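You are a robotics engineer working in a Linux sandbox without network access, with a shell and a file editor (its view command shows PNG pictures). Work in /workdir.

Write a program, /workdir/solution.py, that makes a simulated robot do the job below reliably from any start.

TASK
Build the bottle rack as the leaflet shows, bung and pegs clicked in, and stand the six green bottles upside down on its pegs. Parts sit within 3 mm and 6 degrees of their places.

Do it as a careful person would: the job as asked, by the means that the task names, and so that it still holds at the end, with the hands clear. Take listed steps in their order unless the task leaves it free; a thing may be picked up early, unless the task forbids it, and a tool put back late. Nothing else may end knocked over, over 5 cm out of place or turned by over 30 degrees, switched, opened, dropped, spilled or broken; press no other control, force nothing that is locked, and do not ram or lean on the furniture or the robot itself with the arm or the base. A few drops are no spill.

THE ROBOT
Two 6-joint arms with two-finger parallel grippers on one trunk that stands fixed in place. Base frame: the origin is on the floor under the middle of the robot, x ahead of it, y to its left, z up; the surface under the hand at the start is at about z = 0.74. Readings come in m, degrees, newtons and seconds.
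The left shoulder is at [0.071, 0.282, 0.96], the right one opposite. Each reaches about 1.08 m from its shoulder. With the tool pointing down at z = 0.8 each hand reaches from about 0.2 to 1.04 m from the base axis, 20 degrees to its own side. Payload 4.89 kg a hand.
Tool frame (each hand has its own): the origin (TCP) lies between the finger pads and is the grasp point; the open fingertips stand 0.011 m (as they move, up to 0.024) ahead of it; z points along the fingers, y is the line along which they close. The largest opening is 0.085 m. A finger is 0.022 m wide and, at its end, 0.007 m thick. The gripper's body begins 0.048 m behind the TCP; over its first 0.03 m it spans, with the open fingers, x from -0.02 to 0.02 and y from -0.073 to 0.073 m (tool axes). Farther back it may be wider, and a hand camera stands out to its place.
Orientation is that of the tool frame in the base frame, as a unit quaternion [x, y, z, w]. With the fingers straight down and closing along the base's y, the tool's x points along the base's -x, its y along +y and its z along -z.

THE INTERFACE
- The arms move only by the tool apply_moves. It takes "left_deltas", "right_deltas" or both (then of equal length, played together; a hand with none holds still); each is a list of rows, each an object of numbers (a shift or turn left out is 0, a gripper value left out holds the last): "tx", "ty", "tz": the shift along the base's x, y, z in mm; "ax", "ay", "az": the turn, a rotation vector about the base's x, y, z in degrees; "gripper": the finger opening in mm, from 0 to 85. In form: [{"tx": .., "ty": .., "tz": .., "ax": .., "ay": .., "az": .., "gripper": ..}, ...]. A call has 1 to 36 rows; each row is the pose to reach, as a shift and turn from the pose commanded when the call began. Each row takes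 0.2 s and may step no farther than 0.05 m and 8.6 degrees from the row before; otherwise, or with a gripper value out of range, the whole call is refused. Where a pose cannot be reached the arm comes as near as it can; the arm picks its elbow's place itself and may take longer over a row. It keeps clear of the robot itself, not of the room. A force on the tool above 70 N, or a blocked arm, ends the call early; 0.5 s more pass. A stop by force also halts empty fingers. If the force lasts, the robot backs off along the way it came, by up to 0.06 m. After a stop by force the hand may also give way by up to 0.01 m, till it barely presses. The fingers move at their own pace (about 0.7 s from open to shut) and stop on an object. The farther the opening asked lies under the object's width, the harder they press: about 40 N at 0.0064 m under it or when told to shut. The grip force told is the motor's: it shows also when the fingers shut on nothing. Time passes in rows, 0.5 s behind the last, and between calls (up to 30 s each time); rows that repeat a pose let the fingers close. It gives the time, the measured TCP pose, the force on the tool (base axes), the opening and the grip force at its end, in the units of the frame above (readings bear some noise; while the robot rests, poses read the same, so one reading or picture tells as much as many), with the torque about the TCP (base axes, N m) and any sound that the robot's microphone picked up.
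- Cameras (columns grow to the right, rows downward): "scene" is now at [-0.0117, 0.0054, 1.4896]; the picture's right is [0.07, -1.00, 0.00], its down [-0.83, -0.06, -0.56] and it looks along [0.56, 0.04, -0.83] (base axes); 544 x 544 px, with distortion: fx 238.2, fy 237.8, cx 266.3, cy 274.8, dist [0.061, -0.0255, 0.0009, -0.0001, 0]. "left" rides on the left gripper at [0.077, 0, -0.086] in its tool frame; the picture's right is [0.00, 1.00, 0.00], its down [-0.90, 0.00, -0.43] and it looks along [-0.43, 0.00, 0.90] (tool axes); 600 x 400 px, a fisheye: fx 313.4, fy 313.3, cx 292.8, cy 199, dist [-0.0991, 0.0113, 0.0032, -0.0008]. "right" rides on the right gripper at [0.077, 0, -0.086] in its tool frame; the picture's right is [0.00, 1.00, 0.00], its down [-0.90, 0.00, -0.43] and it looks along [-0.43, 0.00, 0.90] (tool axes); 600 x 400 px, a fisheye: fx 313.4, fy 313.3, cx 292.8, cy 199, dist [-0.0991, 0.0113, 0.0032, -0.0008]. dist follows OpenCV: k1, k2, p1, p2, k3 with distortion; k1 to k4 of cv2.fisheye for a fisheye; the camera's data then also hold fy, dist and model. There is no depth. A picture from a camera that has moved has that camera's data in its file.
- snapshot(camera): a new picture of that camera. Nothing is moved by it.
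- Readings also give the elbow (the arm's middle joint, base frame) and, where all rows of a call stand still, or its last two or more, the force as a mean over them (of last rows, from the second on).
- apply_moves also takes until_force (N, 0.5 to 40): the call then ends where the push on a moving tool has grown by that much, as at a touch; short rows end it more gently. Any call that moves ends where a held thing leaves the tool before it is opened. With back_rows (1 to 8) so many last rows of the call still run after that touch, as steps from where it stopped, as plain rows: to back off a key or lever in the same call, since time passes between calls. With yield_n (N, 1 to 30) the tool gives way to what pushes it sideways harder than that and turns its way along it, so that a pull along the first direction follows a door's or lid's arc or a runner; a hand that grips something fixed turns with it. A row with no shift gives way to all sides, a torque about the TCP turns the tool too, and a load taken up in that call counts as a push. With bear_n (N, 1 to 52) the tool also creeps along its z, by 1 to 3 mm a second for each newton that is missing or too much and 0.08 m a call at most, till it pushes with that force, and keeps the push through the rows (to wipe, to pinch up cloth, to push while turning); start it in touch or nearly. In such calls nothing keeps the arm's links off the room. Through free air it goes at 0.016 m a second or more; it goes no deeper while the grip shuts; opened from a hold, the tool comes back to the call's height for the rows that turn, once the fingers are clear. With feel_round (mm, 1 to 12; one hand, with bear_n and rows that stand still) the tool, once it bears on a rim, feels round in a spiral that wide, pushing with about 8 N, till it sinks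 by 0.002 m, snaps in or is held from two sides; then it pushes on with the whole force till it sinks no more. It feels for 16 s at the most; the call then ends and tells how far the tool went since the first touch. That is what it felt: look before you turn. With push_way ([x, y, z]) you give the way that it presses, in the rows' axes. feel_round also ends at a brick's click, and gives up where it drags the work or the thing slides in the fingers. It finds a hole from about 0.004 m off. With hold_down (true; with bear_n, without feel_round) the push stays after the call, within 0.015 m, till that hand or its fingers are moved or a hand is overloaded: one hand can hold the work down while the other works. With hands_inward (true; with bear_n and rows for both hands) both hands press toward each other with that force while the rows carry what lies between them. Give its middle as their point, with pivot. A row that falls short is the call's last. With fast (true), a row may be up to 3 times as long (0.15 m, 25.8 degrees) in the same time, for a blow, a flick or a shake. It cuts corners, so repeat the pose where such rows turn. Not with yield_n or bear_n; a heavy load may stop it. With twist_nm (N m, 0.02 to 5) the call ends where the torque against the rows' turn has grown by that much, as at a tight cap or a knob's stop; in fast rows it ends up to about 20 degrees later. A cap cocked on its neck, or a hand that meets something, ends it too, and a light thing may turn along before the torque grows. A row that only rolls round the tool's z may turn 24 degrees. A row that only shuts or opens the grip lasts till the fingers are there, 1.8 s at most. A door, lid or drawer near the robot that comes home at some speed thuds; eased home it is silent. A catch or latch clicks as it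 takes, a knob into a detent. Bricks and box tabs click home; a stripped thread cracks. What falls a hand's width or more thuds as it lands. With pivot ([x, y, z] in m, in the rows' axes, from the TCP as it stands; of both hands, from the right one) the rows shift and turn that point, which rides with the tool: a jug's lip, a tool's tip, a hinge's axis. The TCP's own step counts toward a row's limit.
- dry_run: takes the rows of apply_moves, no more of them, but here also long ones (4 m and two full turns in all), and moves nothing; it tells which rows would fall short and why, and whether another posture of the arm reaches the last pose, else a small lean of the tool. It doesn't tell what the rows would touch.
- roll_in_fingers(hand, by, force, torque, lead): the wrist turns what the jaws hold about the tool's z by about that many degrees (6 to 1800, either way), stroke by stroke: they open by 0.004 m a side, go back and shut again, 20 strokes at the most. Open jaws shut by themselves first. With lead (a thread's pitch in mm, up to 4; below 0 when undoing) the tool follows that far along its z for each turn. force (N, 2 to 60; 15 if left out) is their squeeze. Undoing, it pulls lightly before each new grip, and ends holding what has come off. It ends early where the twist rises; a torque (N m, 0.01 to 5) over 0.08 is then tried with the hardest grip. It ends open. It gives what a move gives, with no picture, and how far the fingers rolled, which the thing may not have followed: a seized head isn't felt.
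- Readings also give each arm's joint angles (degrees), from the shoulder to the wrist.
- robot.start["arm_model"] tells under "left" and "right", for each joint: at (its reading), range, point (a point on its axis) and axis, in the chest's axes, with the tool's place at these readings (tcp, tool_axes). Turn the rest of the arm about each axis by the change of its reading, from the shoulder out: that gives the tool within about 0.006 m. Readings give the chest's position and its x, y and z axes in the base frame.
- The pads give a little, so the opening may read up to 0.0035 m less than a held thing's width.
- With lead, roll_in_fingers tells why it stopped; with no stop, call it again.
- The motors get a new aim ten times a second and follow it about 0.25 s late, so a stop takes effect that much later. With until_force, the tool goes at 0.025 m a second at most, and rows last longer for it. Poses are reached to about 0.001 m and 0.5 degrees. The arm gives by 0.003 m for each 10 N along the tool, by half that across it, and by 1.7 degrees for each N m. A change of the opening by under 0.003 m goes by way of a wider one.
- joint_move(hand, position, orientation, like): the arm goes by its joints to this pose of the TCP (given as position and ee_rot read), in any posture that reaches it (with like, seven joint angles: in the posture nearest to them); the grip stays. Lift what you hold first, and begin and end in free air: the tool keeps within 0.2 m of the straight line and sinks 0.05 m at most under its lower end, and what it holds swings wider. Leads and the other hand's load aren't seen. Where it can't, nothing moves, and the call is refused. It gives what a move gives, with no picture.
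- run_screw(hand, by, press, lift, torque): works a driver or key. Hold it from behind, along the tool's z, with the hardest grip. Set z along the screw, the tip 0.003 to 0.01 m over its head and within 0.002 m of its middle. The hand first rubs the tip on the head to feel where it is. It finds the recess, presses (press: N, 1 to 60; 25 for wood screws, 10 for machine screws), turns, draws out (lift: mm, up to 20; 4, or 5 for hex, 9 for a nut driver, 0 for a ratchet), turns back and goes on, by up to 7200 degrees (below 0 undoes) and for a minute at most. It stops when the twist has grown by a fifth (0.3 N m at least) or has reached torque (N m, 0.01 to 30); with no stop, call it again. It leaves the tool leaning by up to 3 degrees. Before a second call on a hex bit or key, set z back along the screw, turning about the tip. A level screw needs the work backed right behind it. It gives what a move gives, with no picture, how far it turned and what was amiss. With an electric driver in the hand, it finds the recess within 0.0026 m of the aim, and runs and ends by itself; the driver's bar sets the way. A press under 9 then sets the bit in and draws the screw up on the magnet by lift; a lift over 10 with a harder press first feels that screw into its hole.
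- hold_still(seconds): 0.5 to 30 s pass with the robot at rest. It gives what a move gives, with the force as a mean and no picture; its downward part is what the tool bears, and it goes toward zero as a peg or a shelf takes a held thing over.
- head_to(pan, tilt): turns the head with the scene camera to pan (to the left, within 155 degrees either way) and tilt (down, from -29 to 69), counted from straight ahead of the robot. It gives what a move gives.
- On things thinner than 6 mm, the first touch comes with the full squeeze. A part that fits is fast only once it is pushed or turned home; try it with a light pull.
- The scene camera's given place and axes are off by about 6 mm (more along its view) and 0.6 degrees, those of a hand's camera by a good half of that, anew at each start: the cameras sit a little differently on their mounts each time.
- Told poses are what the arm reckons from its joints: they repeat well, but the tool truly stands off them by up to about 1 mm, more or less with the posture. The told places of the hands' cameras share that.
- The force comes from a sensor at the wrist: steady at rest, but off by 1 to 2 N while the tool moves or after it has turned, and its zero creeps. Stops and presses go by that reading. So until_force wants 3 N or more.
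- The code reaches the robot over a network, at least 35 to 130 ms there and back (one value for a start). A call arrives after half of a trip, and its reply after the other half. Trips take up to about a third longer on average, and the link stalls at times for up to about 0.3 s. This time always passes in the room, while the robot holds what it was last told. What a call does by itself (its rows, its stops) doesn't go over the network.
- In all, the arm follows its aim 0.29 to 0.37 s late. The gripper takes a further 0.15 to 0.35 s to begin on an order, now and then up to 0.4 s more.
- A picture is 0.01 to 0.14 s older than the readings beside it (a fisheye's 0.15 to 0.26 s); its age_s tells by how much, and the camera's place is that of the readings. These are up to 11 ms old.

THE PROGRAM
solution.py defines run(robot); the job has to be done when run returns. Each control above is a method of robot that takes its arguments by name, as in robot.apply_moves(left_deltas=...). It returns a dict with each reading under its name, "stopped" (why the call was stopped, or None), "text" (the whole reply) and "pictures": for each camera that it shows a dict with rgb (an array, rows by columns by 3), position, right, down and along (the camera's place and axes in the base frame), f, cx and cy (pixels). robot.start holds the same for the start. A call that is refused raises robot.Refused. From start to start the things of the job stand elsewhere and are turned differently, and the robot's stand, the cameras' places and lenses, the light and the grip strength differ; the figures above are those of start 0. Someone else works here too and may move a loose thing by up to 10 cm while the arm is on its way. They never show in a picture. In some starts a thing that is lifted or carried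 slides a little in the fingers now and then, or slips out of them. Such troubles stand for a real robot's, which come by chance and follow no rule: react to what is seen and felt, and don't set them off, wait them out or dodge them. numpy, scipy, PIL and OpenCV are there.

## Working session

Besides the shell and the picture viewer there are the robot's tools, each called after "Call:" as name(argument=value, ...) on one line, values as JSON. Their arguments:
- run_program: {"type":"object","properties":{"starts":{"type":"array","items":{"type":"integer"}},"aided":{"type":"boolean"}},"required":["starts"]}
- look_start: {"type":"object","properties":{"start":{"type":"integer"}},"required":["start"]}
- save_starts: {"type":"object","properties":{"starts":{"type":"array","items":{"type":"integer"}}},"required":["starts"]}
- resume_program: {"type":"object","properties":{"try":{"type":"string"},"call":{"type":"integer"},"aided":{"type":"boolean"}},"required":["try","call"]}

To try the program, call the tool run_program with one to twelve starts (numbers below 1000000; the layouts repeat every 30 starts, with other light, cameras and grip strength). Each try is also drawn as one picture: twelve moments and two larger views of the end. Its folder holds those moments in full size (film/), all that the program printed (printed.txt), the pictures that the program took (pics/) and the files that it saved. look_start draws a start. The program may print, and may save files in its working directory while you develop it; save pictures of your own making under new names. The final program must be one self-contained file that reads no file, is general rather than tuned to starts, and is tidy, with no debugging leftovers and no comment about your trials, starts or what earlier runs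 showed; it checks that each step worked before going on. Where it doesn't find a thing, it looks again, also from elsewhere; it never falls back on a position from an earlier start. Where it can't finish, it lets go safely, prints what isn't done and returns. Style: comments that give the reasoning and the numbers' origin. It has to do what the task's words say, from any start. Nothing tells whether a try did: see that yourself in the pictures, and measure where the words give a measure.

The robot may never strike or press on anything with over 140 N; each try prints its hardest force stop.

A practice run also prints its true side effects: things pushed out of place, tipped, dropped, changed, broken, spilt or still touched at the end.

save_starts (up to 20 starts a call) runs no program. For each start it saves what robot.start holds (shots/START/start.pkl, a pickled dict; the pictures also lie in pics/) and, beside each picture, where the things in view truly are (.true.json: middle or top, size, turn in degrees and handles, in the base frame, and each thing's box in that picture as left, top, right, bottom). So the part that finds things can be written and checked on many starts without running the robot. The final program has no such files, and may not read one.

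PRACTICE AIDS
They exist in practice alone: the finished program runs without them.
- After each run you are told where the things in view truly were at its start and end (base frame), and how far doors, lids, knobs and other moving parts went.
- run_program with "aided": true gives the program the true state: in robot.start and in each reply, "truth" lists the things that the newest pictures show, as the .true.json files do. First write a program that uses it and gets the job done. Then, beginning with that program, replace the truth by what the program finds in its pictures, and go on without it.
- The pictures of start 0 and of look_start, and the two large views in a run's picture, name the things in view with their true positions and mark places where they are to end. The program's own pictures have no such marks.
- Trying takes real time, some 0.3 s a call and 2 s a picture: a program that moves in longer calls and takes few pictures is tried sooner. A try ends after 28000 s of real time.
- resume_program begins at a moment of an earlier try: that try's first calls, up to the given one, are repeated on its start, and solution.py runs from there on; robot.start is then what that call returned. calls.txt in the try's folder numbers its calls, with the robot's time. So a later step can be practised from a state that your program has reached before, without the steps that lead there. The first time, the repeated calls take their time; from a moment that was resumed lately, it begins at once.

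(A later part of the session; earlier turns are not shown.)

```bash
cd /workdir && cat src/e_arm.py src/f_bench.py
```

```text
# Moving

# What a hand holds: the thing, where it sits in the tool frame, and the opening that it keeps.
Load = namedtuple("Load", "thing held gap")


class Arm:
    """One arm: its kinematics, its camera, and moves given as poses in the base frame."""

    def __init__(self, robot, name):
        self.robot, self.name = robot, name
        self.side = 1 if name == "left" else -1
        model = robot.start["arm_model"][name]
        point, lateral = np.array(model["point"]), np.array(model["axis"][1])
        self.base = point[0] + robot.start["chest position"]
        self.upper, self.fore = (np.linalg.norm(np.cross(point[b] - point[a], lateral)) for a, b in ((1, 3), (3, 4)))
        self.wrist_link = abs((point[6] - point[5]) @ model["axis"][5])
        self.wrist_offset = abs((point[6] - point[0]) @ lateral)
        self.tool_length = (model["tcp"] - point[5]) @ np.array(model["tool_axes"][2])
        self.pads = Thing(PADS, np.zeros(3))
        self.load = None
        self.makeshift = False      # the load is held in a way that only serves to set it down
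        self.clicked = False
        self.read(robot.start)
        self.commanded = self.position, self.axes
        self.pose = pose_of(self.position, self.axes)

    def read(self, reply):
        self.position = np.array(reply[self.name + "_position"])
        self.axes = Rotation.from_quat(reply[self.name + "_ee_rot"]).as_matrix()
        self.gap = reply[self.name + "_finger_gap"]
        self.clicked |= "snap" in str(reply.get("heard"))
        if self.load:
            self.load.thing.become(self.load.held.carried(self.position, self.axes))

    def grip(self, thing, width):
        """Shut the fingers on a thing. They centre it, and their pads give by up to 3.5 mm. The bung measures
        12 to 26 mm however it is caught, and is small enough to be set down unseen in a better place."""
        self.fingers(0)
        if not width - 0.004 < self.gap < width + 0.003:
            if not (thing.kind is BUNG and 0.011 < self.gap < 0.027):
                raise Setback("the %s hand missed a %s" % (self.name, thing.kind.name))
            self.makeshift = True
        self.load = Load(thing, thing.relative_to(self.position, self.axes), self.gap)
        self.load.held.foot[1] = 0

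    def measure_load(self, view, others):
        """See how a load that hangs from the hand has slid or swung in the fingers."""
        thing, frame = self.load.thing, about("z", self.pose[3])
        if thing.kind is BUNG:
            return      # black between black fingers, it shows too little of its outline
        guesses = [Thing(thing.kind, thing.foot - UP * slide, thing.axes).turned(
            frame @ about("y", swing) @ frame.T, self.position) for slide in (0, 0.006) for swing in (0, -5, 5)]
        spread = {RAIL: (1, 0.3, 2, 0, 0.7, 0.1), PEG: (0.7, 0.3, 3, 0.3, 1, 0),
                  BOTTLE: (1.5, 0.4, 4, 0.7, 2, 0.3)}[thing.kind]
        seen = best_fit(guesses, [view], spread, others, blur=6, pivot=self.position, frame=frame)
        # The fingers vouch for it, so less of a match will do: its like may stand right behind it.
        if seen.match > thing.kind.least_match / 2:
            self.load = self.load._replace(held=seen.relative_to(self.position, self.axes))
            thing.become(seen)

    def has_lost_load(self, reported=False):
        if not self.load or not (reported or self.gap < self.load.gap / 2):
            return False
        self.load.thing.lost, self.load = True, None
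        return True

    def besides_load(self, things):
        return [thing for thing in things if not (self.load and thing is self.load.thing)]

    def look(self):
        view = View(self.robot.snapshot(camera=self.name)["pictures"][self.name], self.position, self.axes, self.gap)
        view.calibrate(self.pads)
        return view

    def posture(self, pose):
        """Closed-form inverse kinematics, elbow up: how much reach is left, whether the joints
        allow the pose, and spheres round the wrist and the end of the forearm."""
        axes = axes_of(pose)
        wrist = pose[:3] - self.tool_length * axes[:, 2] - self.base
        radius = max(np.hypot(wrist[0], wrist[1]), self.wrist_offset)
        heading = np.arctan2(wrist[1], wrist[0]) + self.side * np.arcsin(self.wrist_offset / radius)
        ahead = np.array([np.cos(heading), np.sin(heading), 0.0])
        inward = self.side * np.array([ahead[1], -ahead[0], 0.0])
        pitch = np.arctan2(-axes[:, 2] @ ahead, -axes[2, 2])
        link = np.cos(pitch) * ahead - np.sin(pitch) * UP
        roll = np.arctan2(link @ axes[:, 1], -link @ axes[:, 0])
        knee = wrist - self.wrist_link * link
        span = np.hypot(knee @ ahead, knee[2])
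        elbow = np.arccos(np.clip((span ** 2 - self.upper ** 2 - self.fore ** 2)
                                  / (2 * self.upper * self.fore), -1, 1))
        forearm = np.arctan2(knee @ ahead, knee[2]) + np.arctan2(
            self.upper * np.sin(elbow), self.fore + self.upper * np.cos(elbow))
        # The joints' ranges less a margin; a tool square to the arm's plane is a singularity.
        allowed = (np.degrees(elbow) < 155 and -55 < np.degrees(forearm - pitch) < 262
                   and abs(axes[:, 2] @ inward) < 0.97 and abs(np.degrees(roll)) < 165 and radius > 0.22)
        end = knee - self.wrist_offset * inward
        back = -np.sin(forearm) * ahead - np.cos(forearm) * UP
        centres = [wrist, knee, knee - 0.02 * link, (knee + end) / 2, end, end + 0.08 * back, end + 0.16 * back]
        spheres = np.c_[self.base + np.array(centres), np.full(len(centres), 0.048)]
        return self.upper + self.fore - span, allowed, spheres

    def reaches(self, pose):
        spare, allowed, _ = self.posture(pose)
        return allowed and spare >= 0.005

    def spheres(self, pose, gap, load=None):
        local = np.vstack([hand_spheres(gap)] + ([load.held.spheres()] if load else []))
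        return np.vstack([np.c_[pose[:3] + local[:, :3] @ axes_of(pose).T, local[:, 3]], self.posture(pose)[2]])

    def choose(self, options, gap, rise, things):
        """Of (cost, pose) options, the best that can be come down to by the rise without touching the things,
        or None. A quarter turn away from a relaxed wrist costs 1, and so does each 5 mm of room less than
        25 mm; for the fingers, whose place is known better, each 1 mm less than 5 mm."""
        obstacles, best = spheres_of(self.besides_load(things)), (np.inf, None)
        for cost, pose in sorted(options, key=lambda option: option[0]):
            heading = heading_of(pose[:3] - self.base)
            pose = pose_at(pose[:3], heading + wrap(pose[3] - heading), *pose[4:])
            cost += abs(pose[3] - heading / 2) / 90
            if cost < best[0] and self.reaches(pose) and self.reaches(shifted(pose, UP * rise)):
                body = self.spheres(pose, gap)
                bulk = body[body[:, 3] > 0.01]
                # All but the fingers must stay above the trays' rims, which are lower than the pan's.
                room = min(clearance(bulk, obstacles), (bulk[:, 2] - bulk[:, 3]).min() - TABLE_Z - PAN.height)
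                least = min(room, clearance(body, obstacles))
                cost += max(0, 0.025 - room) / 0.005 + max(0, 0.005 - least) / 0.001
                if least > 0.001 and cost < best[0]:
                    best = cost, pose
        return best[1]

    @staticmethod
    def line(start, end, step=0.045):
        """Poses from start to end, in steps that one row may take (0.05 m and 8.6 degrees)."""
        probes = [axes_of(pose) for pose in np.linspace(start, end, 7)]
        arc = 6 * max(angle_between(a, b) for a, b in zip(probes, probes[1:]))
        rows = int(max(1, np.ceil(np.linalg.norm(end[:3] - start[:3]) / step), np.ceil(arc / 8.0)))
        return list(np.linspace(start, end, rows + 1)[1:])

    def play(self, poses, gap=None, settle=0, **options):
        """Run through poses and stand still for settle rows. Returns True if a touch that was asked for ended it."""
        poses = list(poses) + [poses[-1]] * settle
        if angle_between(axes_of(poses[0]), self.commanded[1]) > 8.5:
            poses.insert(0, self.pose)
        for first in range(0, len(poses), 36):
            part, rows = poses[first:first + 36], []
            for pose in part:
                turn = Rotation.from_matrix(axes_of(pose) @ self.commanded[1].T).as_rotvec(degrees=True)
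                values = np.r_[(pose[:3] - self.commanded[0]) * 1000, turn]
                rows.append(dict(zip(("tx", "ty", "tz", "ax", "ay", "az"), values.tolist())))
            if gap is not None and first == 0:
                rows[0]["gripper"] = float(np.clip(gap * 1000, 0, 85))
            reply = self.robot.apply_moves(**{self.name + "_deltas": rows}, **options)
            self.read(reply)
            stopped, short = reply["stopped"] or "", "out of reach" in reply["text"]
            if stopped or short or "bear_n" in options:
                # Rows count from the commanded pose, which the robot resets in these cases.
                self.pose = min([self.pose] + part, key=lambda pose: angle_between(axes_of(pose), self.axes))
                self.take_measured_pose()
            else:
                self.pose, self.commanded = part[-1], (part[-1][:3], axes_of(part[-1]))
            if self.has_lost_load("left the tool" in stopped):
                raise Setback("the %s hand's load slipped out" % self.name)
            if "as was asked" in stopped:
                return True
            if stopped or (short and np.linalg.norm(self.position - part[-1][:3]) > 0.01):
                raise Setback(stopped or "the %s arm fell short" % self.name)
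        return False

    def take_measured_pose(self):
        self.pose = np.r_[self.position, self.pose[3:]]
        self.commanded = self.position, self.axes

    def move(self, pose, step=0.035, **options):
        return self.play(self.line(self.pose, pose, step), **options)

    def lift(self, height, **options):
        self.move(shifted(self.pose, UP * height), 0.015, **options)

    def move_exactly(self, pose, **options):
        """Move through free air, and take out what earlier stops have left of an offset."""
        for _ in range(2):
            self.move(pose, 0.02, settle=2, **options)
            if np.linalg.norm(self.position - pose[:3]) < 0.0006 and angle_between(axes_of(pose), self.axes) < 0.4:
                break
            self.take_measured_pose()

    def lower(self, pose, force):
        """Go gently toward a pose until something resists. Returns by how much the hand stays above it."""
        for _ in range(4):
            height = self.position[2]
            touched = self.move(pose, 0.005, settle=1, until_force=force)
            # A glancing touch ends the call as well, so only a stop without headway counts.
            if not touched or height - self.position[2] < 0.003 or self.position[2] - pose[2] < 0.002:
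                break
        return self.position[2] - pose[2]

    def fingers(self, gap):
        self.play([self.pose], gap=gap, settle=1)

    def release(self, gap):
        self.load = None
        self.fingers(gap)
        self.take_measured_pose()

    def within_reach(self, pose):
        """The pose, drawn in toward the arm's base as far as its reach demands."""
        inward = unit((self.base - pose[:3]) * [1, 1, 0])
        for _ in range(8):
            lack = 0.004 - self.posture(pose)[0]
            if lack <= 0:
                break
            pose = shifted(pose, (lack + 0.001) * inward)
        return pose

    def travel(self, goal, things, gap=None, lowest=0.0):
        """Go up, across and down, at the least height that clears the things well, and come to rest."""
        start, things = self.pose, self.besides_load(things)
        across = [start] + self.line(start, goal, 0.04)
        obstacles, loose = spheres_of(things), spheres_of(thing for thing in things if thing.kind is not LEAFLET)
        # Loose things may have been shifted by up to 0.1 m since they were seen, so a long way allows
        # for that. With a load it allows for less, as what is carried low does not fall far.
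        slack = min(0.03 if self.load else 0.1, apart(start, goal) / 2)
        lowest, best = max(lowest, min(start[2], goal[2])), (-np.inf, None)
        for height in np.arange(lowest, max(1.22, lowest + 0.01), 0.015):
            level = [self.within_reach(shifted(pose, UP * max(0, height - pose[2]))) for pose in across]
            body = np.vstack([self.spheres(pose, max(self.gap, gap or 0), self.load) for pose in level])
            room = min(clearance(body, obstacles), clearance(body, loose, slack),
                       (body[:, 2] - body[:, 3]).min() - TABLE_Z - 0.01)
            if room > best[0] + 0.002:
                best = room, level
            if room > 0.015:
                break
        poses = []
        for a, b in zip([start] + best[1], best[1] + [goal]):
            if not np.allclose(a, b):
                poses += self.line(a, b)
        self.play(poses or [goal], gap=gap, settle=2)
        self.take_measured_pose()


# Keeping track of what is where

# What there is to find. Things with a colour of their own come first, as they hide parts of the others.
COUNTS = {BOTTLE: 6, PEG: 6, PAN: 1, LEAFLET: 1, RAIL: 2, BUNG: 1}
SAFE_Z = 1.11                         # the fingers pass 0.08 m over the leaflet, which is the tallest thing
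# Places from which every part of the table is seen at least twice; each hand ends out of the other's way.
SURVEY = {"left": ((0.72, 0.35), (0.47, 0.15), (0.42, 0.5)),
          "right": ((0.72, -0.2), (0.72, -0.45), (0.47, -0.1), (0.42, -0.5))}


class Seat:
    """A place in the rack, given on the thing in another seat, and the thing that is known to be in it."""

    def __init__(self, kind, base=None, offset=(0, 0, 0), axes=np.eye(3)):
        self.kind, self.base, self.local = kind, base, Thing(kind, offset, axes)
        self.thing = None

    def wanted(self):
        return self.local.carried(self.base.thing.foot, self.base.thing.axes)

    def holds(self, thing):
        """Whether a thing is in this seat. A rail between its ribs and a bottle round its peg have some
        1 mm of play and are off by 8 mm or more otherwise, which leaves room for the errors of measuring."""
        if thing is None or thing.kind is not self.kind or self.base.thing is None:
            return False
        ends = [(0.13, 0, 0), (-0.13, 0, 0)] if self.kind is RAIL else [UP * self.kind.height * 0.7]
        off = cdist(thing.at(ends), self.wanted().at(ends)).min(1).max()
        return off < (0.008 if self.kind is BOTTLE else 0.004) and abs(thing.tilt - self.local.tilt) < 9


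class Bench:
    """What is believed to stand where, and the looking that keeps it true."""

    def __init__(self, arms):
        self.arms, self.things, self.surveys = arms, [], 0
        self.homes = []             # the loose things as they were first seen
        self.bare = []              # points on the table that are well clear of trays and edges
        self.mirages = []           # finds that a close look has refuted
        self.doubted = set()        # things that one picture has failed to show
        self.hemmed = []            # things for which room is being made
        self.pan = Seat(PAN)
        rails = [Seat(RAIL, self.pan, offset) for offset in RAIL_SEATS]
        pegs = [[Seat(PEG, rail, (x, 0, PEG_SEAT_Z)) for x in STUDS] for rail in rails]
        bottles = [[Seat(BOTTLE, peg, UP * (BOTTLE_SEAT_Z + BOTTLE.height), about("x", 180)) for peg in row]
                   for row in pegs]
        self.steps = {"the bung": [Seat(BUNG, self.pan, BUNG_SEAT)],
                      "the first rail": rails[:1], "the second rail": rails[1:],
                      "the first row of pegs": pegs[0], "the second row of pegs": pegs[1],
                      "the first row of bottles": bottles[0], "the second row of bottles": bottles[1]}
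        self.seats = [seat for step in self.steps.values() for seat in step]

    def besides(self, thing):
        return [other for other in self.things if other is not thing]

    def loose(self):
        fixed = [seat.thing for seat in self.seats] + [arm.load.thing for arm in self.arms if arm.load]
        return [thing for thing in self.things if thing not in fixed]

    def missing(self):
        counts = {kind: count - sum(thing.kind is kind for thing in self.things) for kind, count in COUNTS.items()}
        return {kind: count for kind, count in counts.items() if count}

    def resting_places(self, thing):
        """(cost, place) options to put a thing down: upright where one of its kind has stood, on bare table, or
        where the rails have lain, in a tray that it cannot roll out of. There it may also be left in another way,
        to be taken anew. A bottle, being wider than a rail, goes between the two rails' places."""
        kind, others = thing.kind, spheres_of(self.besides(thing))
        places = [(0, home) for home in self.homes if home.kind is kind and home.tilt < 1]
        spots = [[home.at((x, 0, 0)) for x in (0, 0.06, -0.06)] for home in self.homes
                 if home.kind is RAIL and (kind is not BOTTLE or home.lowest > TABLE_Z + FLOOR / 2)]
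        if kind is RAIL:
            places += [(36, Thing(RAIL, home.foot, home.axes @ about("x", 180)).put_on(home.foot))
                       for _, home in places]
        else:
            places += [(4, Thing(kind, spot)) for spot in sorted(self.bare, key=lambda at: apart(at, thing.foot))[:30]]
            # Lying, it points to the middle of the arms' reach, as the hand that stands it up leans that way.
            places += [(tilt / 5, Thing(kind, spot, about("ZY", [180 * (spot[0] > 0.6) + turn, tilt])).put_on(spot))
                       for spot in (np.mean(spots, 0) if spots and kind is BOTTLE else np.reshape(spots, (-1, 3)))
                       for tilt in {BUNG: (0,), PEG: (0, 98), BOTTLE: (0, 90, 180)}[kind]
                       for turn in ((30, -30) if tilt % 180 else (0,))]
        # The open hand needs 0.075 m to either side of what it takes.
        rooms = [(cost, place, clearance(place.spheres(), others)) for cost, place in places
                 if clearance(place.spheres(), spheres_of(self.hemmed)) > 0.08]
        ample = 0.14 if kind is BUNG else 0.07      # the bung may topple and then need a leaning hand
        return [(cost + max(0, ample - room) / 0.01 + 5 * apart(place.foot, thing.foot), place)
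                for cost, place, room in rooms if room > 0.005]

    def update(self, thing, measured):
        """Take a new measure of a thing; what is seated on it goes along."""
        thing.become(measured)
        for seat in self.seats:
            if seat.thing and seat.base.thing is thing:
                self.update(seat.thing, seat.wanted())

    def make_way_for(self, worker=None, goal=None):
        """Take the other hands aside, and farther if the worker is or comes near. A load stays over the table."""
        for arm in self.arms:
            x, y, slant = (self.pan.thing.foot[0], 0.4, arm.pose[4]) if arm.load else (0.42, 0.5, 0)
            aside = arm.within_reach(pose_at((x, arm.side * y, SAFE_Z), 0, slant))
            if worker and not arm.load:
                body = np.vstack([worker.spheres(pose, 0) for pose in (worker.pose, goal) if pose is not None])
                if min(apart(aside, sphere) for sphere in body) < 0.2:
                    aside = shifted(aside, (-0.16, arm.side * 0.08, 0.05))
            if arm is not worker and np.linalg.norm(arm.position - aside[:3]) > 0.01:
                arm.travel(aside, self.things)

    def survey(self):
        """Look over the whole table with both hands, from other places each time."""
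        ahead, yaw = ((0, 0), (0.1, 40), (-0.06, -40))[self.surveys % 3]
        views = []
        for arm in self.arms:
            if self.surveys:
                self.make_way_for(arm)
            own = []
            for x, y in SURVEY[arm.name]:
                arm.travel(arm.within_reach(pose_at((x + ahead, y, SAFE_Z), yaw)), self.things, 0.085, SAFE_Z)
                own.append(arm.look())
            if not arm.pads.convincing:
                arm.pads = max(arm.pads, seeming_pads(own), key=lambda pads: pads.convincing)
                for view in own:
                    view.calibrate(arm.pads)
            views += own
        self.review(views, REACH)
        self.surveys += 1
        points = grid(REACH, 0.01, 0)
        room = ndimage.distance_transform_edt(vote(views, "blue", points, self.things) > 0.4, 0.01)
        self.bare = points[::3, ::3][room[::3, ::3] > 0.04]
        self.homes += [copy.copy(thing) for thing in self.loose() if not overlaps(thing, self.homes)
                       and sum(home.kind is thing.kind for home in self.homes) < COUNTS[thing.kind]]

    def look_round(self, point, distance):
        """Pictures of a place from three sides, taken with a free hand from this far if there is room."""
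        arm = min(self.arms, key=lambda arm: (bool(arm.load), apart(arm.position, point)))
        point, views = np.r_[point[:2], TABLE_Z], []
        for side in (-60, 0, 60):
            aims = [pose_at(point, heading_of(point - arm.base) + side * share, slant)
                    for share in (1, 0.6, 1.4) for slant in (-10, 0, 10, 20, 30)]
            options = [(abs(aim[4]) / 10 + abs(aim[3] - aims[0][3]) / 8 + 30 * more,
                        shifted(aim, -axes_of(aim) @ (CAMERA_AT + CAMERA_ALONG * (distance + more))))
                       for aim in aims for more in (0, 0.04, 0.08, 0.12, 0.16)]
            pose = arm.choose(options, 0.085, 0, self.things)
            if pose is not None:
                self.make_way_for(arm, pose)
                arm.travel(pose, self.things, 0.085)
                views.append(arm.look())
        return views

    def inspect(self, point):
        """Review what is round a place, and the whole table if something stays missing.
        From 0.36 m a picture takes in the whole pan, at about 1 mm a pixel."""
        views = self.look_round(point, 0.36)
        if len(views) > 1:
            self.review(views, square(point, 0.3))
        if self.missing() and not any(arm.load for arm in self.arms):
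            self.survey()
        if self.missing():
            self.mirages.clear()

    def examine(self, thing):
        """Find a small thing anew from close by, to tell how it lies and on what."""
        views, thing.tumbled = self.look_round(thing.middle, 0.2), False
        if len(views) > 1:
            found = find(thing.kind, views, square(thing.middle, thing.kind.height + 0.03), self.besides(thing))
            if not found:
                self.things.remove(thing)
                self.mirages.append(thing)
                raise Setback("a close look shows no %s where one was seen" % thing.kind.name)
            thing.become(found[0])

    def review(self, views, area):
        """Bring the beliefs in line with pictures of an area: drop what is not there, find what is missing."""
        loose = self.loose()
        for thing in sorted(self.things, key=lambda thing: (thing.kind in ROUND, thing.kind is RAIL)):
            within = all(area[:2] < thing.foot[:2]) and all(thing.foot[:2] < area[2:])
            if within and thing.kind is not LEAFLET and (thing in loose or thing.kind is RAIL):
                seen = fit(thing, views, (3, 3, 0, 0, 0, 1), self.besides(thing), 2.5 if thing.kind is RAIL else 4)
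                if seen.seen > 1 and seen.certain and thing.tilt < 1:
                    self.update(thing, seen)
                elif thing.kind is PAN:
                    self.follow_pan(seen, views)
                elif seen.seen > 1.3 and thing in loose:
                    self.things.remove(thing)
        self.review_bottles_on_pegs(views)
        for kind, count in self.missing().items():
            # An open drain is as dark as the bung, and must not be taken for it.
            drains = [fit(drain_of(pan), views, (2, 2, 0, 0, 0, 0)) for pan in self.things if pan.kind is PAN]
            decoys = self.mirages + [drain for drain in drains if drain.certain or not self.surveys]
            for thing in find(kind, views, area, self.things + decoys, count):
                thing.tumbled = thing.tilt > 1 or self.surveys > 0
                self.things.append(self.take_pan(thing, views) if kind is PAN else thing)
        for seat in self.seats:
            if seat.thing is None and seat.kind in (RAIL, BOTTLE):
                seat.thing = next(filter(seat.holds, self.loose()), None)

    def review_bottles_on_pegs(self, views):
        """See that the bottles on the rack are still there, and whether a missing one has dropped onto a peg."""
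        for seat in self.seats:
            if seat.kind is BOTTLE and seat.thing:
                if sum(view.lacks(seat.thing, self.besides(seat.thing)) for view in views) > 1:
                    self.things.remove(seat.thing)
                    seat.thing = None
            elif seat.kind is BOTTLE and seat.base.thing and BOTTLE in self.missing():
                seen = fit(seat.wanted(), views, (2, 2, 0, 1, 1, 0), self.besides(seat.base.thing))
                if seen.seen > 0.5 and seen.convincing:
                    seat.thing = seat.wanted()
                    self.things.append(seat.thing)

    def take_pan(self, found, views):
        """Turn the pan's x toward its drain, which its outline does not tell."""
        ways = [Thing(PAN, found.foot, found.axes @ about("z", turn)) for turn in (0, 180)]
        self.pan.thing = max(ways, key=lambda way: fit(drain_of(way), views, (2, 2, 0, 0, 0, 0), self.things).match)
        return self.pan.thing

    def follow_pan(self, in_place, views):
        """A pan that fits badly in its place is partly covered, or has been shifted; a tray farther off is not it."""
        pan = self.pan.thing
        found = find(PAN, views, square(pan.foot, 0.3), self.besides(pan))
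        best = max([in_place] + [other for other in found if apart(other.foot, pan.foot) < 0.15],
                   key=lambda other: other.match)
        if best.convincing and best.seen > 1:
            self.update(pan, Thing(PAN, best.foot, about("z", pan.yaw + wrap(best.yaw - pan.yaw, 180))))

    def confirm(self, target, view):
        """Measure the target, if any, anew in a close picture, and see that the things round it are still there."""
        gone = [thing for thing in self.loose() if thing.kind in ROUND and thing is not target
                and apart(thing.foot, view.tool[0]) < 0.3 and view.lacks(thing, self.besides(thing))]
        if target:
            seen = refit(target, view, self.besides(target))
            if seen.seen > 0.25 and seen.convincing:
                self.update(target, seen)
            elif seen.seen > 0.25:
                gone.insert(0, target)
        # What is doubted a second time has just been upheld by three pictures, which outvote this one.
        gone = [thing for thing in gone if thing not in self.doubted]
        self.doubted.update(gone)
        if gone:
            raise Setback("a %s is not where it was seen" % gone[0].kind.name)
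```

```bash
cd /workdir && cat dev/log.py dev/drops.py dev/build.sh dev/ed.py
```

```text
"""log.py run [a b]: belief against truth;  helpers: entries(run), view_at(L,n), truth_at(L,n), belief_at(L,n)"""
exec(open('/workdir/dev/lab.py').read())
import warnings; warnings.filterwarnings('ignore')
NAMED={k.name:k for k in(PAN,RAIL,BUNG,PEG,BOTTLE,LEAFLET)}
def entries(run):
    L=[]; f=open(f'/workdir/runs/{run}/log.pkl','rb')
    while True:
        try: L.append(pickle.load(f))
        except EOFError: return L
def belief_at(L,n): return [Thing(NAMED[k],f,a) for k,f,a in L[min(n,len(L)-1)]['belief']]
def truth_at(L,n): return [true_thing(t) for t in L[n]['reply'].get('truth',[]) if t['name'] in KINDS]
def view_at(L,n):
    r=L[n]['reply']; h=L[n]['kw']['camera']; d=dict(r['pictures'][h]); d['rgb']=cv2.imdecode(d['png'],1)
    m=next(L[k]['reply'] for k in range(n-1,-1,-1) if h+'_position' in L[k]['reply'])
    v=View(d,np.array(m[h+'_position']),Rotation.from_quat(m[h+'_ee_rot']).as_matrix(),m[h+'_finger_gap']); v.d=d; v.name=str(n); v.side=h
    v.calibrate(Thing(PADS,*L[-1]['pads'][h][:2])); return v
def pics(L,ns,cols=2,z=1,which='belief',crop=None):
    show([draw(view_at(L,n),[t for t in (belief_at(L,n+1) if which=='belief' else truth_at(L,n) if which=='truth' else []) if view_at(L,n).faces(t)],z,hand=False,crop=crop) for n in ns],cols)
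def story(L,a=0,b=10000,brief=False):
    last={}
    for e in L[max(a,1):b+1]:
        r=e['reply']; n=e['n']; kw=e['kw']; h='left' if 'left_deltas' in kw or kw.get('camera')=='left' else 'right'
        s='%d %s'%(n,'/'.join(x for x in e['stack'] if x not in('build','advance','play','move','recover')))
        if h+'_position' in r: s+=' %s %s g%.0f F%s'%(h[0],' '.join('%.0f'%x for x in pose_of(r[h+'_position'],Rotation.from_quat(r[h+'_ee_rot']).as_matrix())*[1e3,1e3,1e3,1,1,1]),r[h+'_finger_gap']*1e3,np.round(r[h+'_wrist_force']).astype(int))
        if e.get('said'): s='  >> '+' '.join(map(str,e['said']))+'\n'+s
        if r.get('stopped'): s+=' STOP '+r['stopped'][:40]
        if r.get('heard'): s+=' HEARD '+str(r['heard'])
        o=''
        if e['call']=='snapshot':
            B=belief_at(L,n+1)
            for t in truth_at(L,n):
                c=[x for x in B if x.kind is t.kind]
                if not c: continue
                x=min(c,key=lambda x:np.linalg.norm(x.middle-t.t['centre'])); d=(x.middle-t.t['centre'])*1000; dy=wrap(x.yaw-t.yaw,180) if t.kind not in ROUND else 0
                if np.hypot(*d[:2])>5 or abs(d[2])>5 or abs(dy)>2 or abs(x.tilt-t.t['tilt'])>3:
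                    o+='\n        %s true %s yaw %d tilt %d | err %s dyaw %.1f tilt %.0f'%(t.kind.name,t.t['centre'],t.yaw,t.t['tilt'],d.round().astype(int),dy,x.tilt)
        if o==last: o=' (same)' if o else ''
        elif e['call']=='snapshot': last=o
        if not brief or (o and o!=' (same)') or 'STOP' in s and 'lower' not in s: print(s+o)
if __name__=='__main__':
    story(entries(sys.argv[1]),*map(int,sys.argv[2:]))
# practice only: let the load go on purpose now and then, to exercise the recovery
DROPS = %s      # kind: (chance per grasp, most drops)
def HOOK(s, k, kw):
    if 'rng' not in s.__dict__:
        s.rng = np.random.default_rng(int(abs(s.start['pictures']['left']['f'] * 1e3 + s.start['left_position'][0] * 1e7)) + DROPS.get('seed', 0)); s.plan = {}; s.done = {}
    if s.n > DROPS.get('calls', 650) or 'until' in DROPS and all(x.thing for x in s.job.bench.steps[DROPS['until']]): raise Enough
    if k != 'apply_moves' or 'bear_n' in kw: return
    h = 'left' if 'left_deltas' in kw else 'right'; arm = getattr(s.job, h); rows = kw[h + '_deltas']
    if not arm.load: s.plan.pop(h, None); return
    if all(a.load for a in s.job.arms) or arm.clicked and arm.load.thing.lowest < 0.76 and 'lift' not in str(sys._getframe(4)): return
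    name = arm.load.thing.kind.name; chance, most = DROPS.get(name, (0, 0))
    if h not in s.plan:
        s.plan[h] = int(s.rng.integers(3, DROPS.get('rows', 36) if name == 'bottle' else 20)) if s.rng.random() < chance and s.done.get(name, 0) < most and not arm.makeshift else 10 ** 6
    if s.plan[h] >= len(rows): s.plan[h] -= len(rows); return
    i = s.plan.pop(h); s.done[name] = s.done.get(name, 0) + 1
    rows = [dict(r) for r in (rows + rows[-1:] * 4)[:min(i + 4, 36)]]; rows[i]['gripper'] = min(85, arm.gap * 1000 + 25)
    r = s.r.apply_moves(**{h + '_deltas': rows})
    if abs(pose_of(r[h + '_position'], Rotation.from_quat(r[h + '_ee_rot']).as_matrix())[5]) > 25:     # it lies on the lower finger: jerk away
        back = -Rotation.from_quat(r[h + '_ee_rot']).as_matrix()[:, 2] * 40
        r = s.r.apply_moves(**{h + '_deltas': [dict(tx=back[0], ty=back[1], tz=back[2])] * 2})
    print('DROP', name, h, np.round(r[h + '_position'], 2))
    return dict(r, stopped='the held thing left the tool')
# build.sh [spy [drops-dict]]
cd /workdir; cat src/*.py > solution.py
[ -n "$1" ] && cat dev/spy.py >> solution.py
[ -n "$2" ] && python -c "import sys; print(open('dev/drops.py').read().replace('%s', sys.argv[1], 1))" "$2" >> solution.py
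python -c "import solution" && echo built; date
def edit(p,pairs):
    p='/workdir/'+p; s=open(p).read()
    for a,b in pairs:
        assert s.count(a)==1,(p,a,s.count(a)); s=s.replace(a,b)
    open(p,'w').write(s)
def between(p,a,b,new):
    p='/workdir/'+p; s=open(p).read(); assert s.count(a)==1,(a,s.count(a)); i=s.index(a); j=s.index(b,i)
    open(p,'w').write(s[:i]+new+s[j:])
```

```bash
cd /workdir && cat runs/023_start80/printed.txt | head -40; python dev/log.py 023_start80 84 135
```

```text
21 DROP bung right [ 0.75 -0.06  0.8 ]
41 DROP bung right [ 0.74 -0.06  0.83]
77 Setback: something is in the way of the right hand.
90 DROP bung right [ 0.74 -0.06  0.83]
122 Setback: a close look shows no bung where one was seen.
135 Setback: a close look shows no bung where one was seen.
158 Setback: no bung is within sight and reach.
171 Setback: a close look shows no bung where one was seen.
200 Setback: a close look shows no bung where one was seen.
231 cut short
84 inspect/look_round/travel r 938 -400 979 66 0 -0 g85 F[-3  0  1]
85 inspect/look_round/look
        pan true [0.909, -0.206, 0.763] yaw -165 tilt 5 | err [-169  187  -14] dyaw 80.7 tilt 0
        rail true [0.684, -0.245, 0.755] yaw 1 tilt 0 | err [  3 -79  -1] dyaw -0.8 tilt 0
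86 fetch/take/approach/travel r 971 -328 817 -0 -0 0 g40 F[ 0 -1  1]
87 fetch/take/approach/look (same)
88 fetch/take/lower r 970 -329 776 -0 0 -0 g40 F[0 0 0]
89 fetch/take/grip/fingers r 970 -329 776 -0 0 -0 g13 F[1 0 0]
90 fetch/take/lift r 970 -329 817 -0 0 -0 g13 F[0 1 0]
  >> DROP bung right [ 0.74 -0.06  0.83]
91 click_in/approach/travel r 745 -64 831 16 1 -1 g38 F[0 1 0] STOP the held thing left the tool
  >> Setback: the right hand's load slipped out.
92  r 745 -64 831 16 1 -1 g38 F[-1  0  0]
93 free_empty_hands/release/fingers r 745 -64 831 16 0 -0 g52 F[0 0 0]
94 inspect/look_round/travel r 679 -23 980 -32 -0 0 g85 F[1 0 0]
95 inspect/look_round/look (same)
96 inspect/look_round/travel r 676 -100 979 27 -0 0 g85 F[-1  1  0]
97 inspect/look_round/look (same)
98 inspect/look_round/travel r 742 -142 979 87 0 -0 g85 F[-2  1  0]
99 inspect/look_round/look
        pan true [0.909, -0.206, 0.763] yaw -165 tilt 5 | err [-169  187  -14] dyaw 80.7 tilt 0
        rail true [0.684, -0.245, 0.755] yaw 1 tilt 0 | err [  1 -78  -1] dyaw -1.2 tilt 0
100 fetch/examine/look_round/travel r 751 -77 835 -34 -0 0 g85 F[ 1 -1  0]
101 fetch/examine/look_round/look (same)
102 fetch/examine/look_round/travel r 751 -85 835 26 0 -0 g85 F[-1  1  0]
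103 fetch/examine/look_round/look (same)
104 fetch/examine/look_round/travel r 758 -90 834 86 0 0 g85 F[-2  1  0]
105 fetch/examine/look_round/look
        pan true [0.909, -0.206, 0.763] yaw -165 tilt 5 | err [-169  187  -14] dyaw 80.7 tilt 0
        rail true [0.684, -0.245, 0.755] yaw 1 tilt 0 | err [  1 -78  -1] dyaw -1.2 tilt 0
        bung true [0.757, -0.082, 0.749] yaw 46 tilt 108 | err [2 1 4] dyaw 0.0 tilt 31
106 fetch/take/approach/travel r 760 -82 809 -76 21 -0 g36 F[ 2 -1 -1]
107 fetch/take/approach/look
        pan true [0.909, -0.206, 0.763] yaw -165 tilt 5 | err [-169  187  -14] dyaw 80.7 tilt 0
        rail true [0.684, -0.245, 0.755] yaw 1 tilt 0 | err [  1 -78  -1] dyaw -1.2 tilt 0
        bung true [0.757, -0.082, 0.749] yaw 46 tilt 108 | err [-2  4  4] dyaw 0.0 tilt 31
108 fetch/take/lower r 755 -78 769 -76 21 -0 g36 F[-1  0  0]
109 fetch/take/grip/fingers r 755 -78 769 -76 21 -0 g21 F[-1  1  0]
110 fetch/take/lift r 755 -78 808 -76 21 -0 g21 F[0 0 0]
111 set_down/approach/travel r 970 -339 805 -90 -10 -0 g21 F[2 0 2]
112 set_down/approach/look
        pan true [0.925, -0.219, 0.763] yaw -159 tilt 5 | err [-185  200  -14] dyaw 74.7 tilt 0
        rail true [0.687, -0.249, 0.755] yaw 0 tilt 0 | err [ -2 -74  -1] dyaw -0.2 tilt 0
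        bung true [0.971, -0.333, 0.786] yaw 39 tilt 136 | err [-1  3  5] dyaw 0.0 tilt 0
113 set_down/lower r 970 -338 771 -90 -10 -0 g21 F[0 0 1] STOP stopped in row 10 (right hand): the forc
114 set_down/lower r 970 -338 771 -90 -10 -0 g21 F[ 0 -1  1] STOP stopped in row 3 (right hand): the force
115 set_down/release/fingers r 970 -338 771 -90 -10 0 g34 F[0 0 0]
116 set_down/lift r 970 -338 830 -90 -10 -0 g34 F[ 0 -1  0]
117 fetch/examine/look_round/travel r 965 -322 834 -54 0 -0 g85 F[-1  0 -1]
118 fetch/examine/look_round/look
        pan true [0.925, -0.219, 0.763] yaw -159 tilt 5 | err [-185  200  -14] dyaw 74.7 tilt 0
        rail true [0.687, -0.249, 0.755] yaw 0 tilt 0 | err [ -2 -74  -1] dyaw -0.2 tilt 0
        bung true [0.967, -0.329, 0.749] yaw 31 tilt 108 | err [ 3 -1  3] dyaw 0.0 tilt 0
119 fetch/examine/look_round/travel r 961 -331 835 6 0 -0 g85 F[-3  1 -1]
120 fetch/examine/look_round/look (same)
121 fetch/examine/look_round/travel r 966 -339 835 66 -0 0 g85 F[-5  1 -1]
122 fetch/examine/look_round/look
        pan true [0.925, -0.219, 0.763] yaw -159 tilt 5 | err [-185  200  -14] dyaw 74.7 tilt 0
        rail true [0.687, -0.249, 0.755] yaw 0 tilt 0 | err [ -2 -74  -1] dyaw -0.2 tilt 0
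  >> Setback: a close look shows no bung where one was seen.
123  r 966 -339 835 66 -0 0 g85 F[-5  1 -1]
124 inspect/look_round/travel r 925 -274 979 -55 0 0 g85 F[-1  0 -1]
125 inspect/look_round/look (same)
126 inspect/look_round/travel r 893 -345 979 5 -0 -0 g85 F[-3  0  0]
127 inspect/look_round/look (same)
128 inspect/look_round/travel r 937 -409 979 65 0 0 g85 F[-5  1 -2]
129 inspect/look_round/look
        pan true [0.925, -0.219, 0.763] yaw -159 tilt 5 | err [-185  200  -14] dyaw 74.7 tilt 0
        rail true [0.687, -0.249, 0.755] yaw 0 tilt 0 | err [ -3 -75  -1] dyaw 0.1 tilt 0
        bung true [0.967, -0.329, 0.749] yaw 31 tilt 108 | err [-198  149   25] dyaw 0.0 tilt 82
130 fetch/examine/look_round/travel r 762 -174 835 -41 -0 -0 g85 F[-2  0  0]
131 fetch/examine/look_round/look (same)
132 fetch/examine/look_round/travel r 761 -183 835 19 0 0 g85 F[-4  1  0]
133 fetch/examine/look_round/look (same)
134 fetch/examine/look_round/travel r 768 -189 834 79 -0 -0 g85 F[-6  2  0]
135 fetch/examine/look_round/look
        pan true [0.925, -0.219, 0.763] yaw -159 tilt 5 | err [-185  200  -14] dyaw 74.7 tilt 0
        rail true [0.687, -0.249, 0.755] yaw 0 tilt 0 | err [ -3 -75  -1] dyaw 0.1 tilt 0
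```

```bash
cd /workdir && cat runs/023_start36/printed.txt | head -20; python dev/log.py 023_start36 13 50
```

```text
18 Setback: the right hand missed a bung.
39 DROP bung right [0.71 0.04 0.8 ]
63 cut short
13 survey/travel r 420 -500 1110 0 0 -0 g85 F[0 0 0]
14 survey/look
15 fetch/take/approach/travel r 536 -74 816 -40 0 -0 g40 F[-1  3 -3]
16 fetch/take/approach/look
17 fetch/take/lower r 538 -74 776 -40 -0 0 g40 F[0 0 0]
18 fetch/take/grip/fingers r 538 -74 776 -40 -0 0 g0 F[0 0 0]
  >> Setback: the right hand missed a bung.
19  r 538 -74 776 -40 -0 0 g0 F[0 0 0]
20 free_empty_hands/release/fingers r 538 -74 776 -40 0 -0 g15 F[0 0 0]
21 inspect/look_round/travel r 465 -43 979 -24 0 0 g85 F[ 0 -1  1]
22 inspect/look_round/look
        bung true [0.579, -0.062, 0.752] yaw 17 tilt 0 | err [-41 -12   0] dyaw 0.0 tilt 0
23 inspect/look_round/travel r 473 -119 979 36 -0 0 g85 F[ 2 -4  6]
24 inspect/look_round/look (same)
25 inspect/look_round/travel r 544 -152 979 96 -0 -0 g85 F[ 4 -7  8]
26 inspect/look_round/look
27 fetch/examine/look_round/travel r 569 -58 834 -25 0 -0 g85 F[ 0 -1  1]
28 fetch/examine/look_round/look
29 fetch/examine/look_round/travel r 537 -89 864 35 10 0 g85 F[ 2 -5  5]
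30 fetch/examine/look_round/look
31 fetch/examine/look_round/travel r 578 -71 835 95 0 0 g85 F[ 4 -7  9]
32 fetch/examine/look_round/look
33 fetch/take/approach/travel r 576 -62 816 -10 -0 0 g40 F[ 1 -2  2]
34 fetch/take/approach/look
35 fetch/take/lower r 580 -62 776 -10 -0 0 g40 F[0 0 0]
36 fetch/take/grip/fingers r 580 -62 777 -10 -0 0 g13 F[0 0 1]
37 fetch/take/lift r 579 -62 816 -10 -0 0 g13 F[0 0 0]
38 click_in/approach/travel r 706 45 831 18 -0 -0 g13 F[ 1 -1  2]
39 click_in/approach/look
  >> DROP bung right [0.71 0.04 0.8 ]
40 click_in/move_exactly r 708 45 795 18 -0 -0 g38 F[ 1 -1  2] STOP the held thing left the tool
  >> Setback: the right hand's load slipped out.
41  r 708 45 795 18 -0 -0 g38 F[ 1 -1  2]
42 free_empty_hands/release/fingers r 708 45 795 18 -0 -0 g54 F[ 1 -2  2]
43 inspect/look_round/travel r 636 76 979 -24 -0 0 g85 F[-1  1 -2]
44 inspect/look_round/look
45 inspect/look_round/travel r 645 -0 979 36 -0 -0 g85 F[ 1 -2  3]
46 inspect/look_round/look
47 inspect/look_round/travel r 715 -32 979 96 0 0 g85 F[ 3 -5  6]
48 inspect/look_round/look
        bung true [0.707, 0.037, 0.763] yaw 73 tilt 12 | err [-1  1 -7] dyaw 0.0 tilt 0
49 fetch/examine/look_round/travel r 697 42 835 -24 0 -0 g85 F[-1  1 -1]
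50 fetch/examine/look_round/look (same)
```

```bash
cd /workdir && python dev/log.py 023_start80 18 84
```

```text
18 fetch/take/grip/fingers r 711 -396 781 -0 -0 0 g13 F[1 0 0]
19 fetch/take/lift r 711 -396 820 -0 -0 0 g13 F[ 1  0 -1]
20 click_in/approach/travel r 743 -64 831 16 0 0 g13 F[ 0  0 -1]
21 click_in/approach/look
  >> DROP bung right [ 0.75 -0.06  0.8 ]
22 click_in/move_exactly r 746 -65 796 16 -0 0 g38 F[0 0 1] STOP the held thing left the tool
  >> Setback: the right hand's load slipped out.
23  r 746 -65 796 16 -0 0 g38 F[0 0 0]
24 free_empty_hands/release/fingers r 746 -65 796 16 -0 0 g52 F[0 0 0]
25 inspect/look_round/travel r 680 -24 978 -32 0 0 g85 F[ 2  0 -1]
26 inspect/look_round/look
27 inspect/look_round/travel r 677 -101 979 27 0 -0 g85 F[0 1 0]
28 inspect/look_round/look
29 inspect/look_round/travel r 742 -143 979 87 -0 0 g85 F[-2  1  0]
30 inspect/look_round/look
        bung true [0.739, -0.065, 0.763] yaw 134 tilt 24 | err [ 4  0 -7] dyaw 0.0 tilt 0
31 fetch/examine/look_round/travel r 735 -59 835 -32 -0 -0 g85 F[2 0 0]
32 fetch/examine/look_round/look (same)
33 fetch/examine/look_round/travel r 735 -69 834 27 0 0 g85 F[0 1 0]
34 fetch/examine/look_round/look (same)
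35 fetch/examine/look_round/travel r 743 -74 834 88 0 -0 g85 F[-2  2  0]
36 fetch/examine/look_round/look
        bung true [0.739, -0.065, 0.763] yaw 134 tilt 24 | err [ 2  0 -2] dyaw 0.0 tilt 17
37 fetch/take/approach/travel r 734 -65 825 16 16 -6 g40 F[-1  0  0]
38 fetch/take/approach/look
        bung true [0.739, -0.065, 0.763] yaw 134 tilt 24 | err [ 3  0 -2] dyaw 0.0 tilt 17
39 fetch/take/lower r 733 -65 784 16 16 -6 g40 F[0 0 0]
40 fetch/take/grip/fingers r 733 -65 784 16 16 -6 g13 F[0 0 1]
41 fetch/take/lift r 734 -66 824 16 16 -6 g13 F[1 0 0]
  >> DROP bung right [ 0.74 -0.06  0.83]
42 click_in/approach/travel r 743 -65 831 16 -0 -0 g39 F[2 0 0] STOP the held thing left the tool
  >> Setback: the right hand's load slipped out.
43  r 743 -65 831 16 -0 -0 g39 F[2 0 0]
44 free_empty_hands/release/fingers r 743 -65 831 16 -0 -0 g54 F[2 0 0]
45 inspect/look_round/travel r 678 -22 980 -33 0 0 g85 F[3 0 0]
46 inspect/look_round/look
47 inspect/look_round/travel r 675 -101 979 28 -0 -0 g85 F[1 1 0]
48 inspect/look_round/look
49 inspect/look_round/travel r 740 -143 979 88 -0 0 g85 F[0 1 1]
50 inspect/look_round/look
        bung true [0.741, -0.073, 0.761] yaw 146 tilt 42 | err [ 3  4 -5] dyaw 0.0 tilt 0
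51 fetch/examine/look_round/travel r 736 -64 835 -33 -0 0 g85 F[ 4 -1  0]
52 fetch/examine/look_round/look (same)
53 fetch/examine/look_round/travel r 737 -73 834 27 0 -0 g85 F[1 0 0]
54 fetch/examine/look_round/look (same)
55 fetch/examine/look_round/travel r 744 -78 834 87 0 -0 g85 F[0 1 0]
56 fetch/examine/look_round/look
        bung true [0.741, -0.073, 0.761] yaw 146 tilt 42 | err [ 2  1 -5] dyaw 0.0 tilt 46
57 fetch/take/approach/travel r 743 -73 813 72 26 0 g36 F[-2  1  0]
58 fetch/take/approach/look
        bung true [0.741, -0.073, 0.761] yaw 146 tilt 42 | err [ 4  5 -5] dyaw 0.0 tilt 46
59 fetch/take/lower r 745 -69 773 71 26 0 g36 F[0 0 1]
60 fetch/take/grip/fingers r 745 -69 773 71 26 0 g22 F[-1  1  1]
61 fetch/take/lift r 745 -69 812 71 26 0 g22 F[ 0  0 -3]
62 set_down/approach/travel r 970 -342 804 -90 -20 0 g21 F[ 7 -2  0]
63 set_down/approach/look
        pan true [0.91, -0.212, 0.763] yaw -165 tilt 5 | err [-170  193  -14] dyaw 80.7 tilt 0
        bung true [0.97, -0.332, 0.799] yaw -12 tilt 16 | err [ 0  2 -8] dyaw 0.0 tilt 0
64 set_down/lower r 970 -341 767 -90 -20 0 g21 F[1 0 1] STOP stopped in row 10 (right hand): the forc
65 set_down/lower r 970 -342 767 -90 -20 0 g21 F[-1  0  1] STOP stopped in row 2 (right hand): the force
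66 set_down/release/fingers r 970 -341 767 -90 -20 0 g34 F[0 0 0]
67 set_down/lift r 970 -341 826 -90 -20 0 g34 F[0 0 0]
68 fetch/examine/look_round/travel r 964 -323 835 -54 0 0 g85 F[-3  0 -2]
69 fetch/examine/look_round/look
        pan true [0.91, -0.212, 0.763] yaw -165 tilt 5 | err [-170  193  -14] dyaw 80.7 tilt 0
70 fetch/examine/look_round/travel r 962 -330 835 5 0 -0 g85 F[-4  1 -1]
71 fetch/examine/look_round/look (same)
72 fetch/examine/look_round/travel r 966 -339 834 66 -0 -0 g85 F[-7  2 -1]
73 fetch/examine/look_round/look (same)
74 fetch/take/approach/travel r 971 -328 816 0 0 0 g40 F[-4  1 -1]
75 fetch/take/approach/look (same)
76 fetch/take/lower r 970 -330 785 0 0 0 g40 F[ 0 -1  3] STOP stopped in row 10 (right hand): the forc
77 fetch/take/lower r 970 -330 785 0 0 0 g40 F[-1 -1  5] STOP stopped in row 3 (right hand): the force
  >> Setback: something is in the way of the right hand.
78  r 970 -330 785 0 0 0 g40 F[-1 -1  5]
79 free_empty_hands/release/fingers r 970 -330 783 0 -0 0 g56 F[ 0 -2  4]
80 inspect/look_round/travel r 925 -265 978 -55 0 -0 g85 F[ 2 -1  1]
81 inspect/look_round/look
        pan true [0.909, -0.206, 0.763] yaw -165 tilt 5 | err [-169  187  -14] dyaw 80.7 tilt 0
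82 inspect/look_round/travel r 893 -336 979 6 -0 0 g85 F[-1  0  1]
83 inspect/look_round/look (same)
84 inspect/look_round/travel r 938 -400 979 66 0 -0 g85 F[-3  0  1]
```

```bash
cd /workdir && cat runs/023_start86/printed.txt; python dev/log.py 023_start86 14 26; python dev/log.py 023_start86 88 130
```

```text
16 Setback: a bung is not where it was seen.
35 DROP bung right [ 0.73 -0.08  0.83]
89 DROP bung right [ 0.75 -0.12  0.83]
108 Setback: something is in the way of the right hand.
126 Setback: something is in the way of the right hand.
144 Setback: something is in the way of the right hand.
162 Setback: something is in the way of the right hand.
231 cut short
14 survey/look
15 fetch/take/approach/travel r 936 -550 816 -0 -0 0 g40 F[-1  0  0]
16 fetch/take/approach/look
        bung true [0.953, -0.634, 0.752] yaw -160 tilt 0 | err [-17  84   0] dyaw 0.0 tilt 0
  >> Setback: a bung is not where it was seen.
17  r 936 -550 817 -0 -0 0 g40 F[0 0 0]
18 free_empty_hands/release/fingers r 936 -550 817 -0 0 0 g55 F[0 0 0]
19 inspect/look_round/travel r 908 -477 979 -68 0 0 g85 F[2 2 0]
20 inspect/look_round/look (same)
21 inspect/look_round/travel r 858 -539 979 -9 -0 -0 g85 F[1 0 0]
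22 inspect/look_round/look (same)
23 inspect/look_round/travel r 888 -611 979 52 0 0 g85 F[-2 -1  0]
24 inspect/look_round/look
25 fetch/examine/look_round/travel r 946 -610 831 -73 10 -0 g85 F[2 2 0]
26 fetch/examine/look_round/look
88 fetch/take/grip/fingers r 935 -550 777 -0 0 0 g13 F[0 0 0]
89 fetch/take/lift r 935 -550 817 -0 0 0 g13 F[ 0  0 -1]
  >> DROP bung right [ 0.75 -0.12  0.83]
90 click_in/approach/travel r 746 -116 831 12 0 0 g38 F[ 0 -1  0] STOP the held thing left the tool
  >> Setback: the right hand's load slipped out.
91  r 746 -117 831 12 0 0 g38 F[0 0 0]
92 free_empty_hands/release/fingers r 746 -116 831 12 0 -0 g53 F[0 0 0]
93 inspect/look_round/travel r 683 -70 979 -36 -0 0 g85 F[ 1  1 -1]
94 inspect/look_round/look
95 inspect/look_round/travel r 675 -148 979 24 0 0 g85 F[-1  0  0]
96 inspect/look_round/look
97 inspect/look_round/travel r 738 -194 979 84 -0 0 g85 F[-2 -2  0]
98 inspect/look_round/look
        bung true [0.81, -0.25, 0.752] yaw -96 tilt 49 | err [ 0 -1 -2] dyaw 0.0 tilt 99
99 fetch/examine/look_round/travel r 804 -244 834 -47 -0 -0 g85 F[1 1 0]
100 fetch/examine/look_round/look (same)
101 fetch/examine/look_round/travel r 801 -252 835 13 -0 0 g85 F[0 0 0]
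102 fetch/examine/look_round/look (same)
103 fetch/examine/look_round/travel r 807 -259 835 73 0 -0 g85 F[-2 -2  0]
104 fetch/examine/look_round/look
        bung true [0.81, -0.25, 0.752] yaw -96 tilt 49 | err [0 0 0] dyaw 0.0 tilt 41
105 fetch/take/approach/travel r 808 -249 808 -42 -16 0 g36 F[ 2  1 -1]
106 fetch/take/approach/look
        bung true [0.81, -0.25, 0.752] yaw -96 tilt 49 | err [ 1 -1  0] dyaw 0.0 tilt 41
107 fetch/take/lower r 809 -249 776 -40 -16 -0 g36 F[0 0 1] STOP stopped in row 9 (right hand): the force
108 fetch/take/lower r 809 -249 776 -40 -16 -0 g36 F[ 0 -1  0] STOP stopped in row 3 (right hand): the force
  >> Setback: something is in the way of the right hand.
109  r 809 -249 776 -40 -16 0 g36 F[0 0 0]
110 free_empty_hands/release/fingers r 809 -249 776 -40 -16 0 g51 F[ 0  0 -1]
111 inspect/look_round/travel r 756 -192 979 -47 0 0 g85 F[0 0 0]
112 inspect/look_round/look (same)
113 inspect/look_round/travel r 733 -266 979 13 -0 -0 g85 F[-2 -1  1]
114 inspect/look_round/look (same)
115 inspect/look_round/travel r 786 -323 979 73 0 0 g85 F[-4 -2  1]
116 inspect/look_round/look
117 fetch/examine/look_round/travel r 804 -244 835 -47 -0 -0 g85 F[0 0 1]
118 fetch/examine/look_round/look
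119 fetch/examine/look_round/travel r 801 -252 835 13 0 0 g85 F[-2 -1  1]
120 fetch/examine/look_round/look
121 fetch/examine/look_round/travel r 808 -259 835 73 -0 0 g85 F[-3 -3  2]
122 fetch/examine/look_round/look
        bung true [0.81, -0.25, 0.752] yaw -96 tilt 49 | err [ 0 -1  0] dyaw 0.0 tilt 38
123 fetch/take/approach/travel r 808 -249 809 -40 -18 -0 g36 F[0 0 0]
124 fetch/take/approach/look
        bung true [0.81, -0.25, 0.752] yaw -96 tilt 49 | err [1 0 0] dyaw 0.0 tilt 38
125 fetch/take/lower r 809 -250 776 -39 -18 -0 g37 F[ 0 -1  2] STOP stopped in row 10 (right hand): the forc
126 fetch/take/lower r 809 -250 776 -39 -18 -0 g37 F[-1 -1  1] STOP stopped in row 3 (right hand): the force
  >> Setback: something is in the way of the right hand.
127  r 809 -250 776 -39 -18 0 g37 F[ 0 -1  0]
128 free_empty_hands/release/fingers r 809 -250 776 -39 -18 0 g52 F[0 0 0]
129 inspect/look_round/travel r 756 -192 978 -47 0 -0 g85 F[0 0 1]
130 inspect/look_round/look (same)
```

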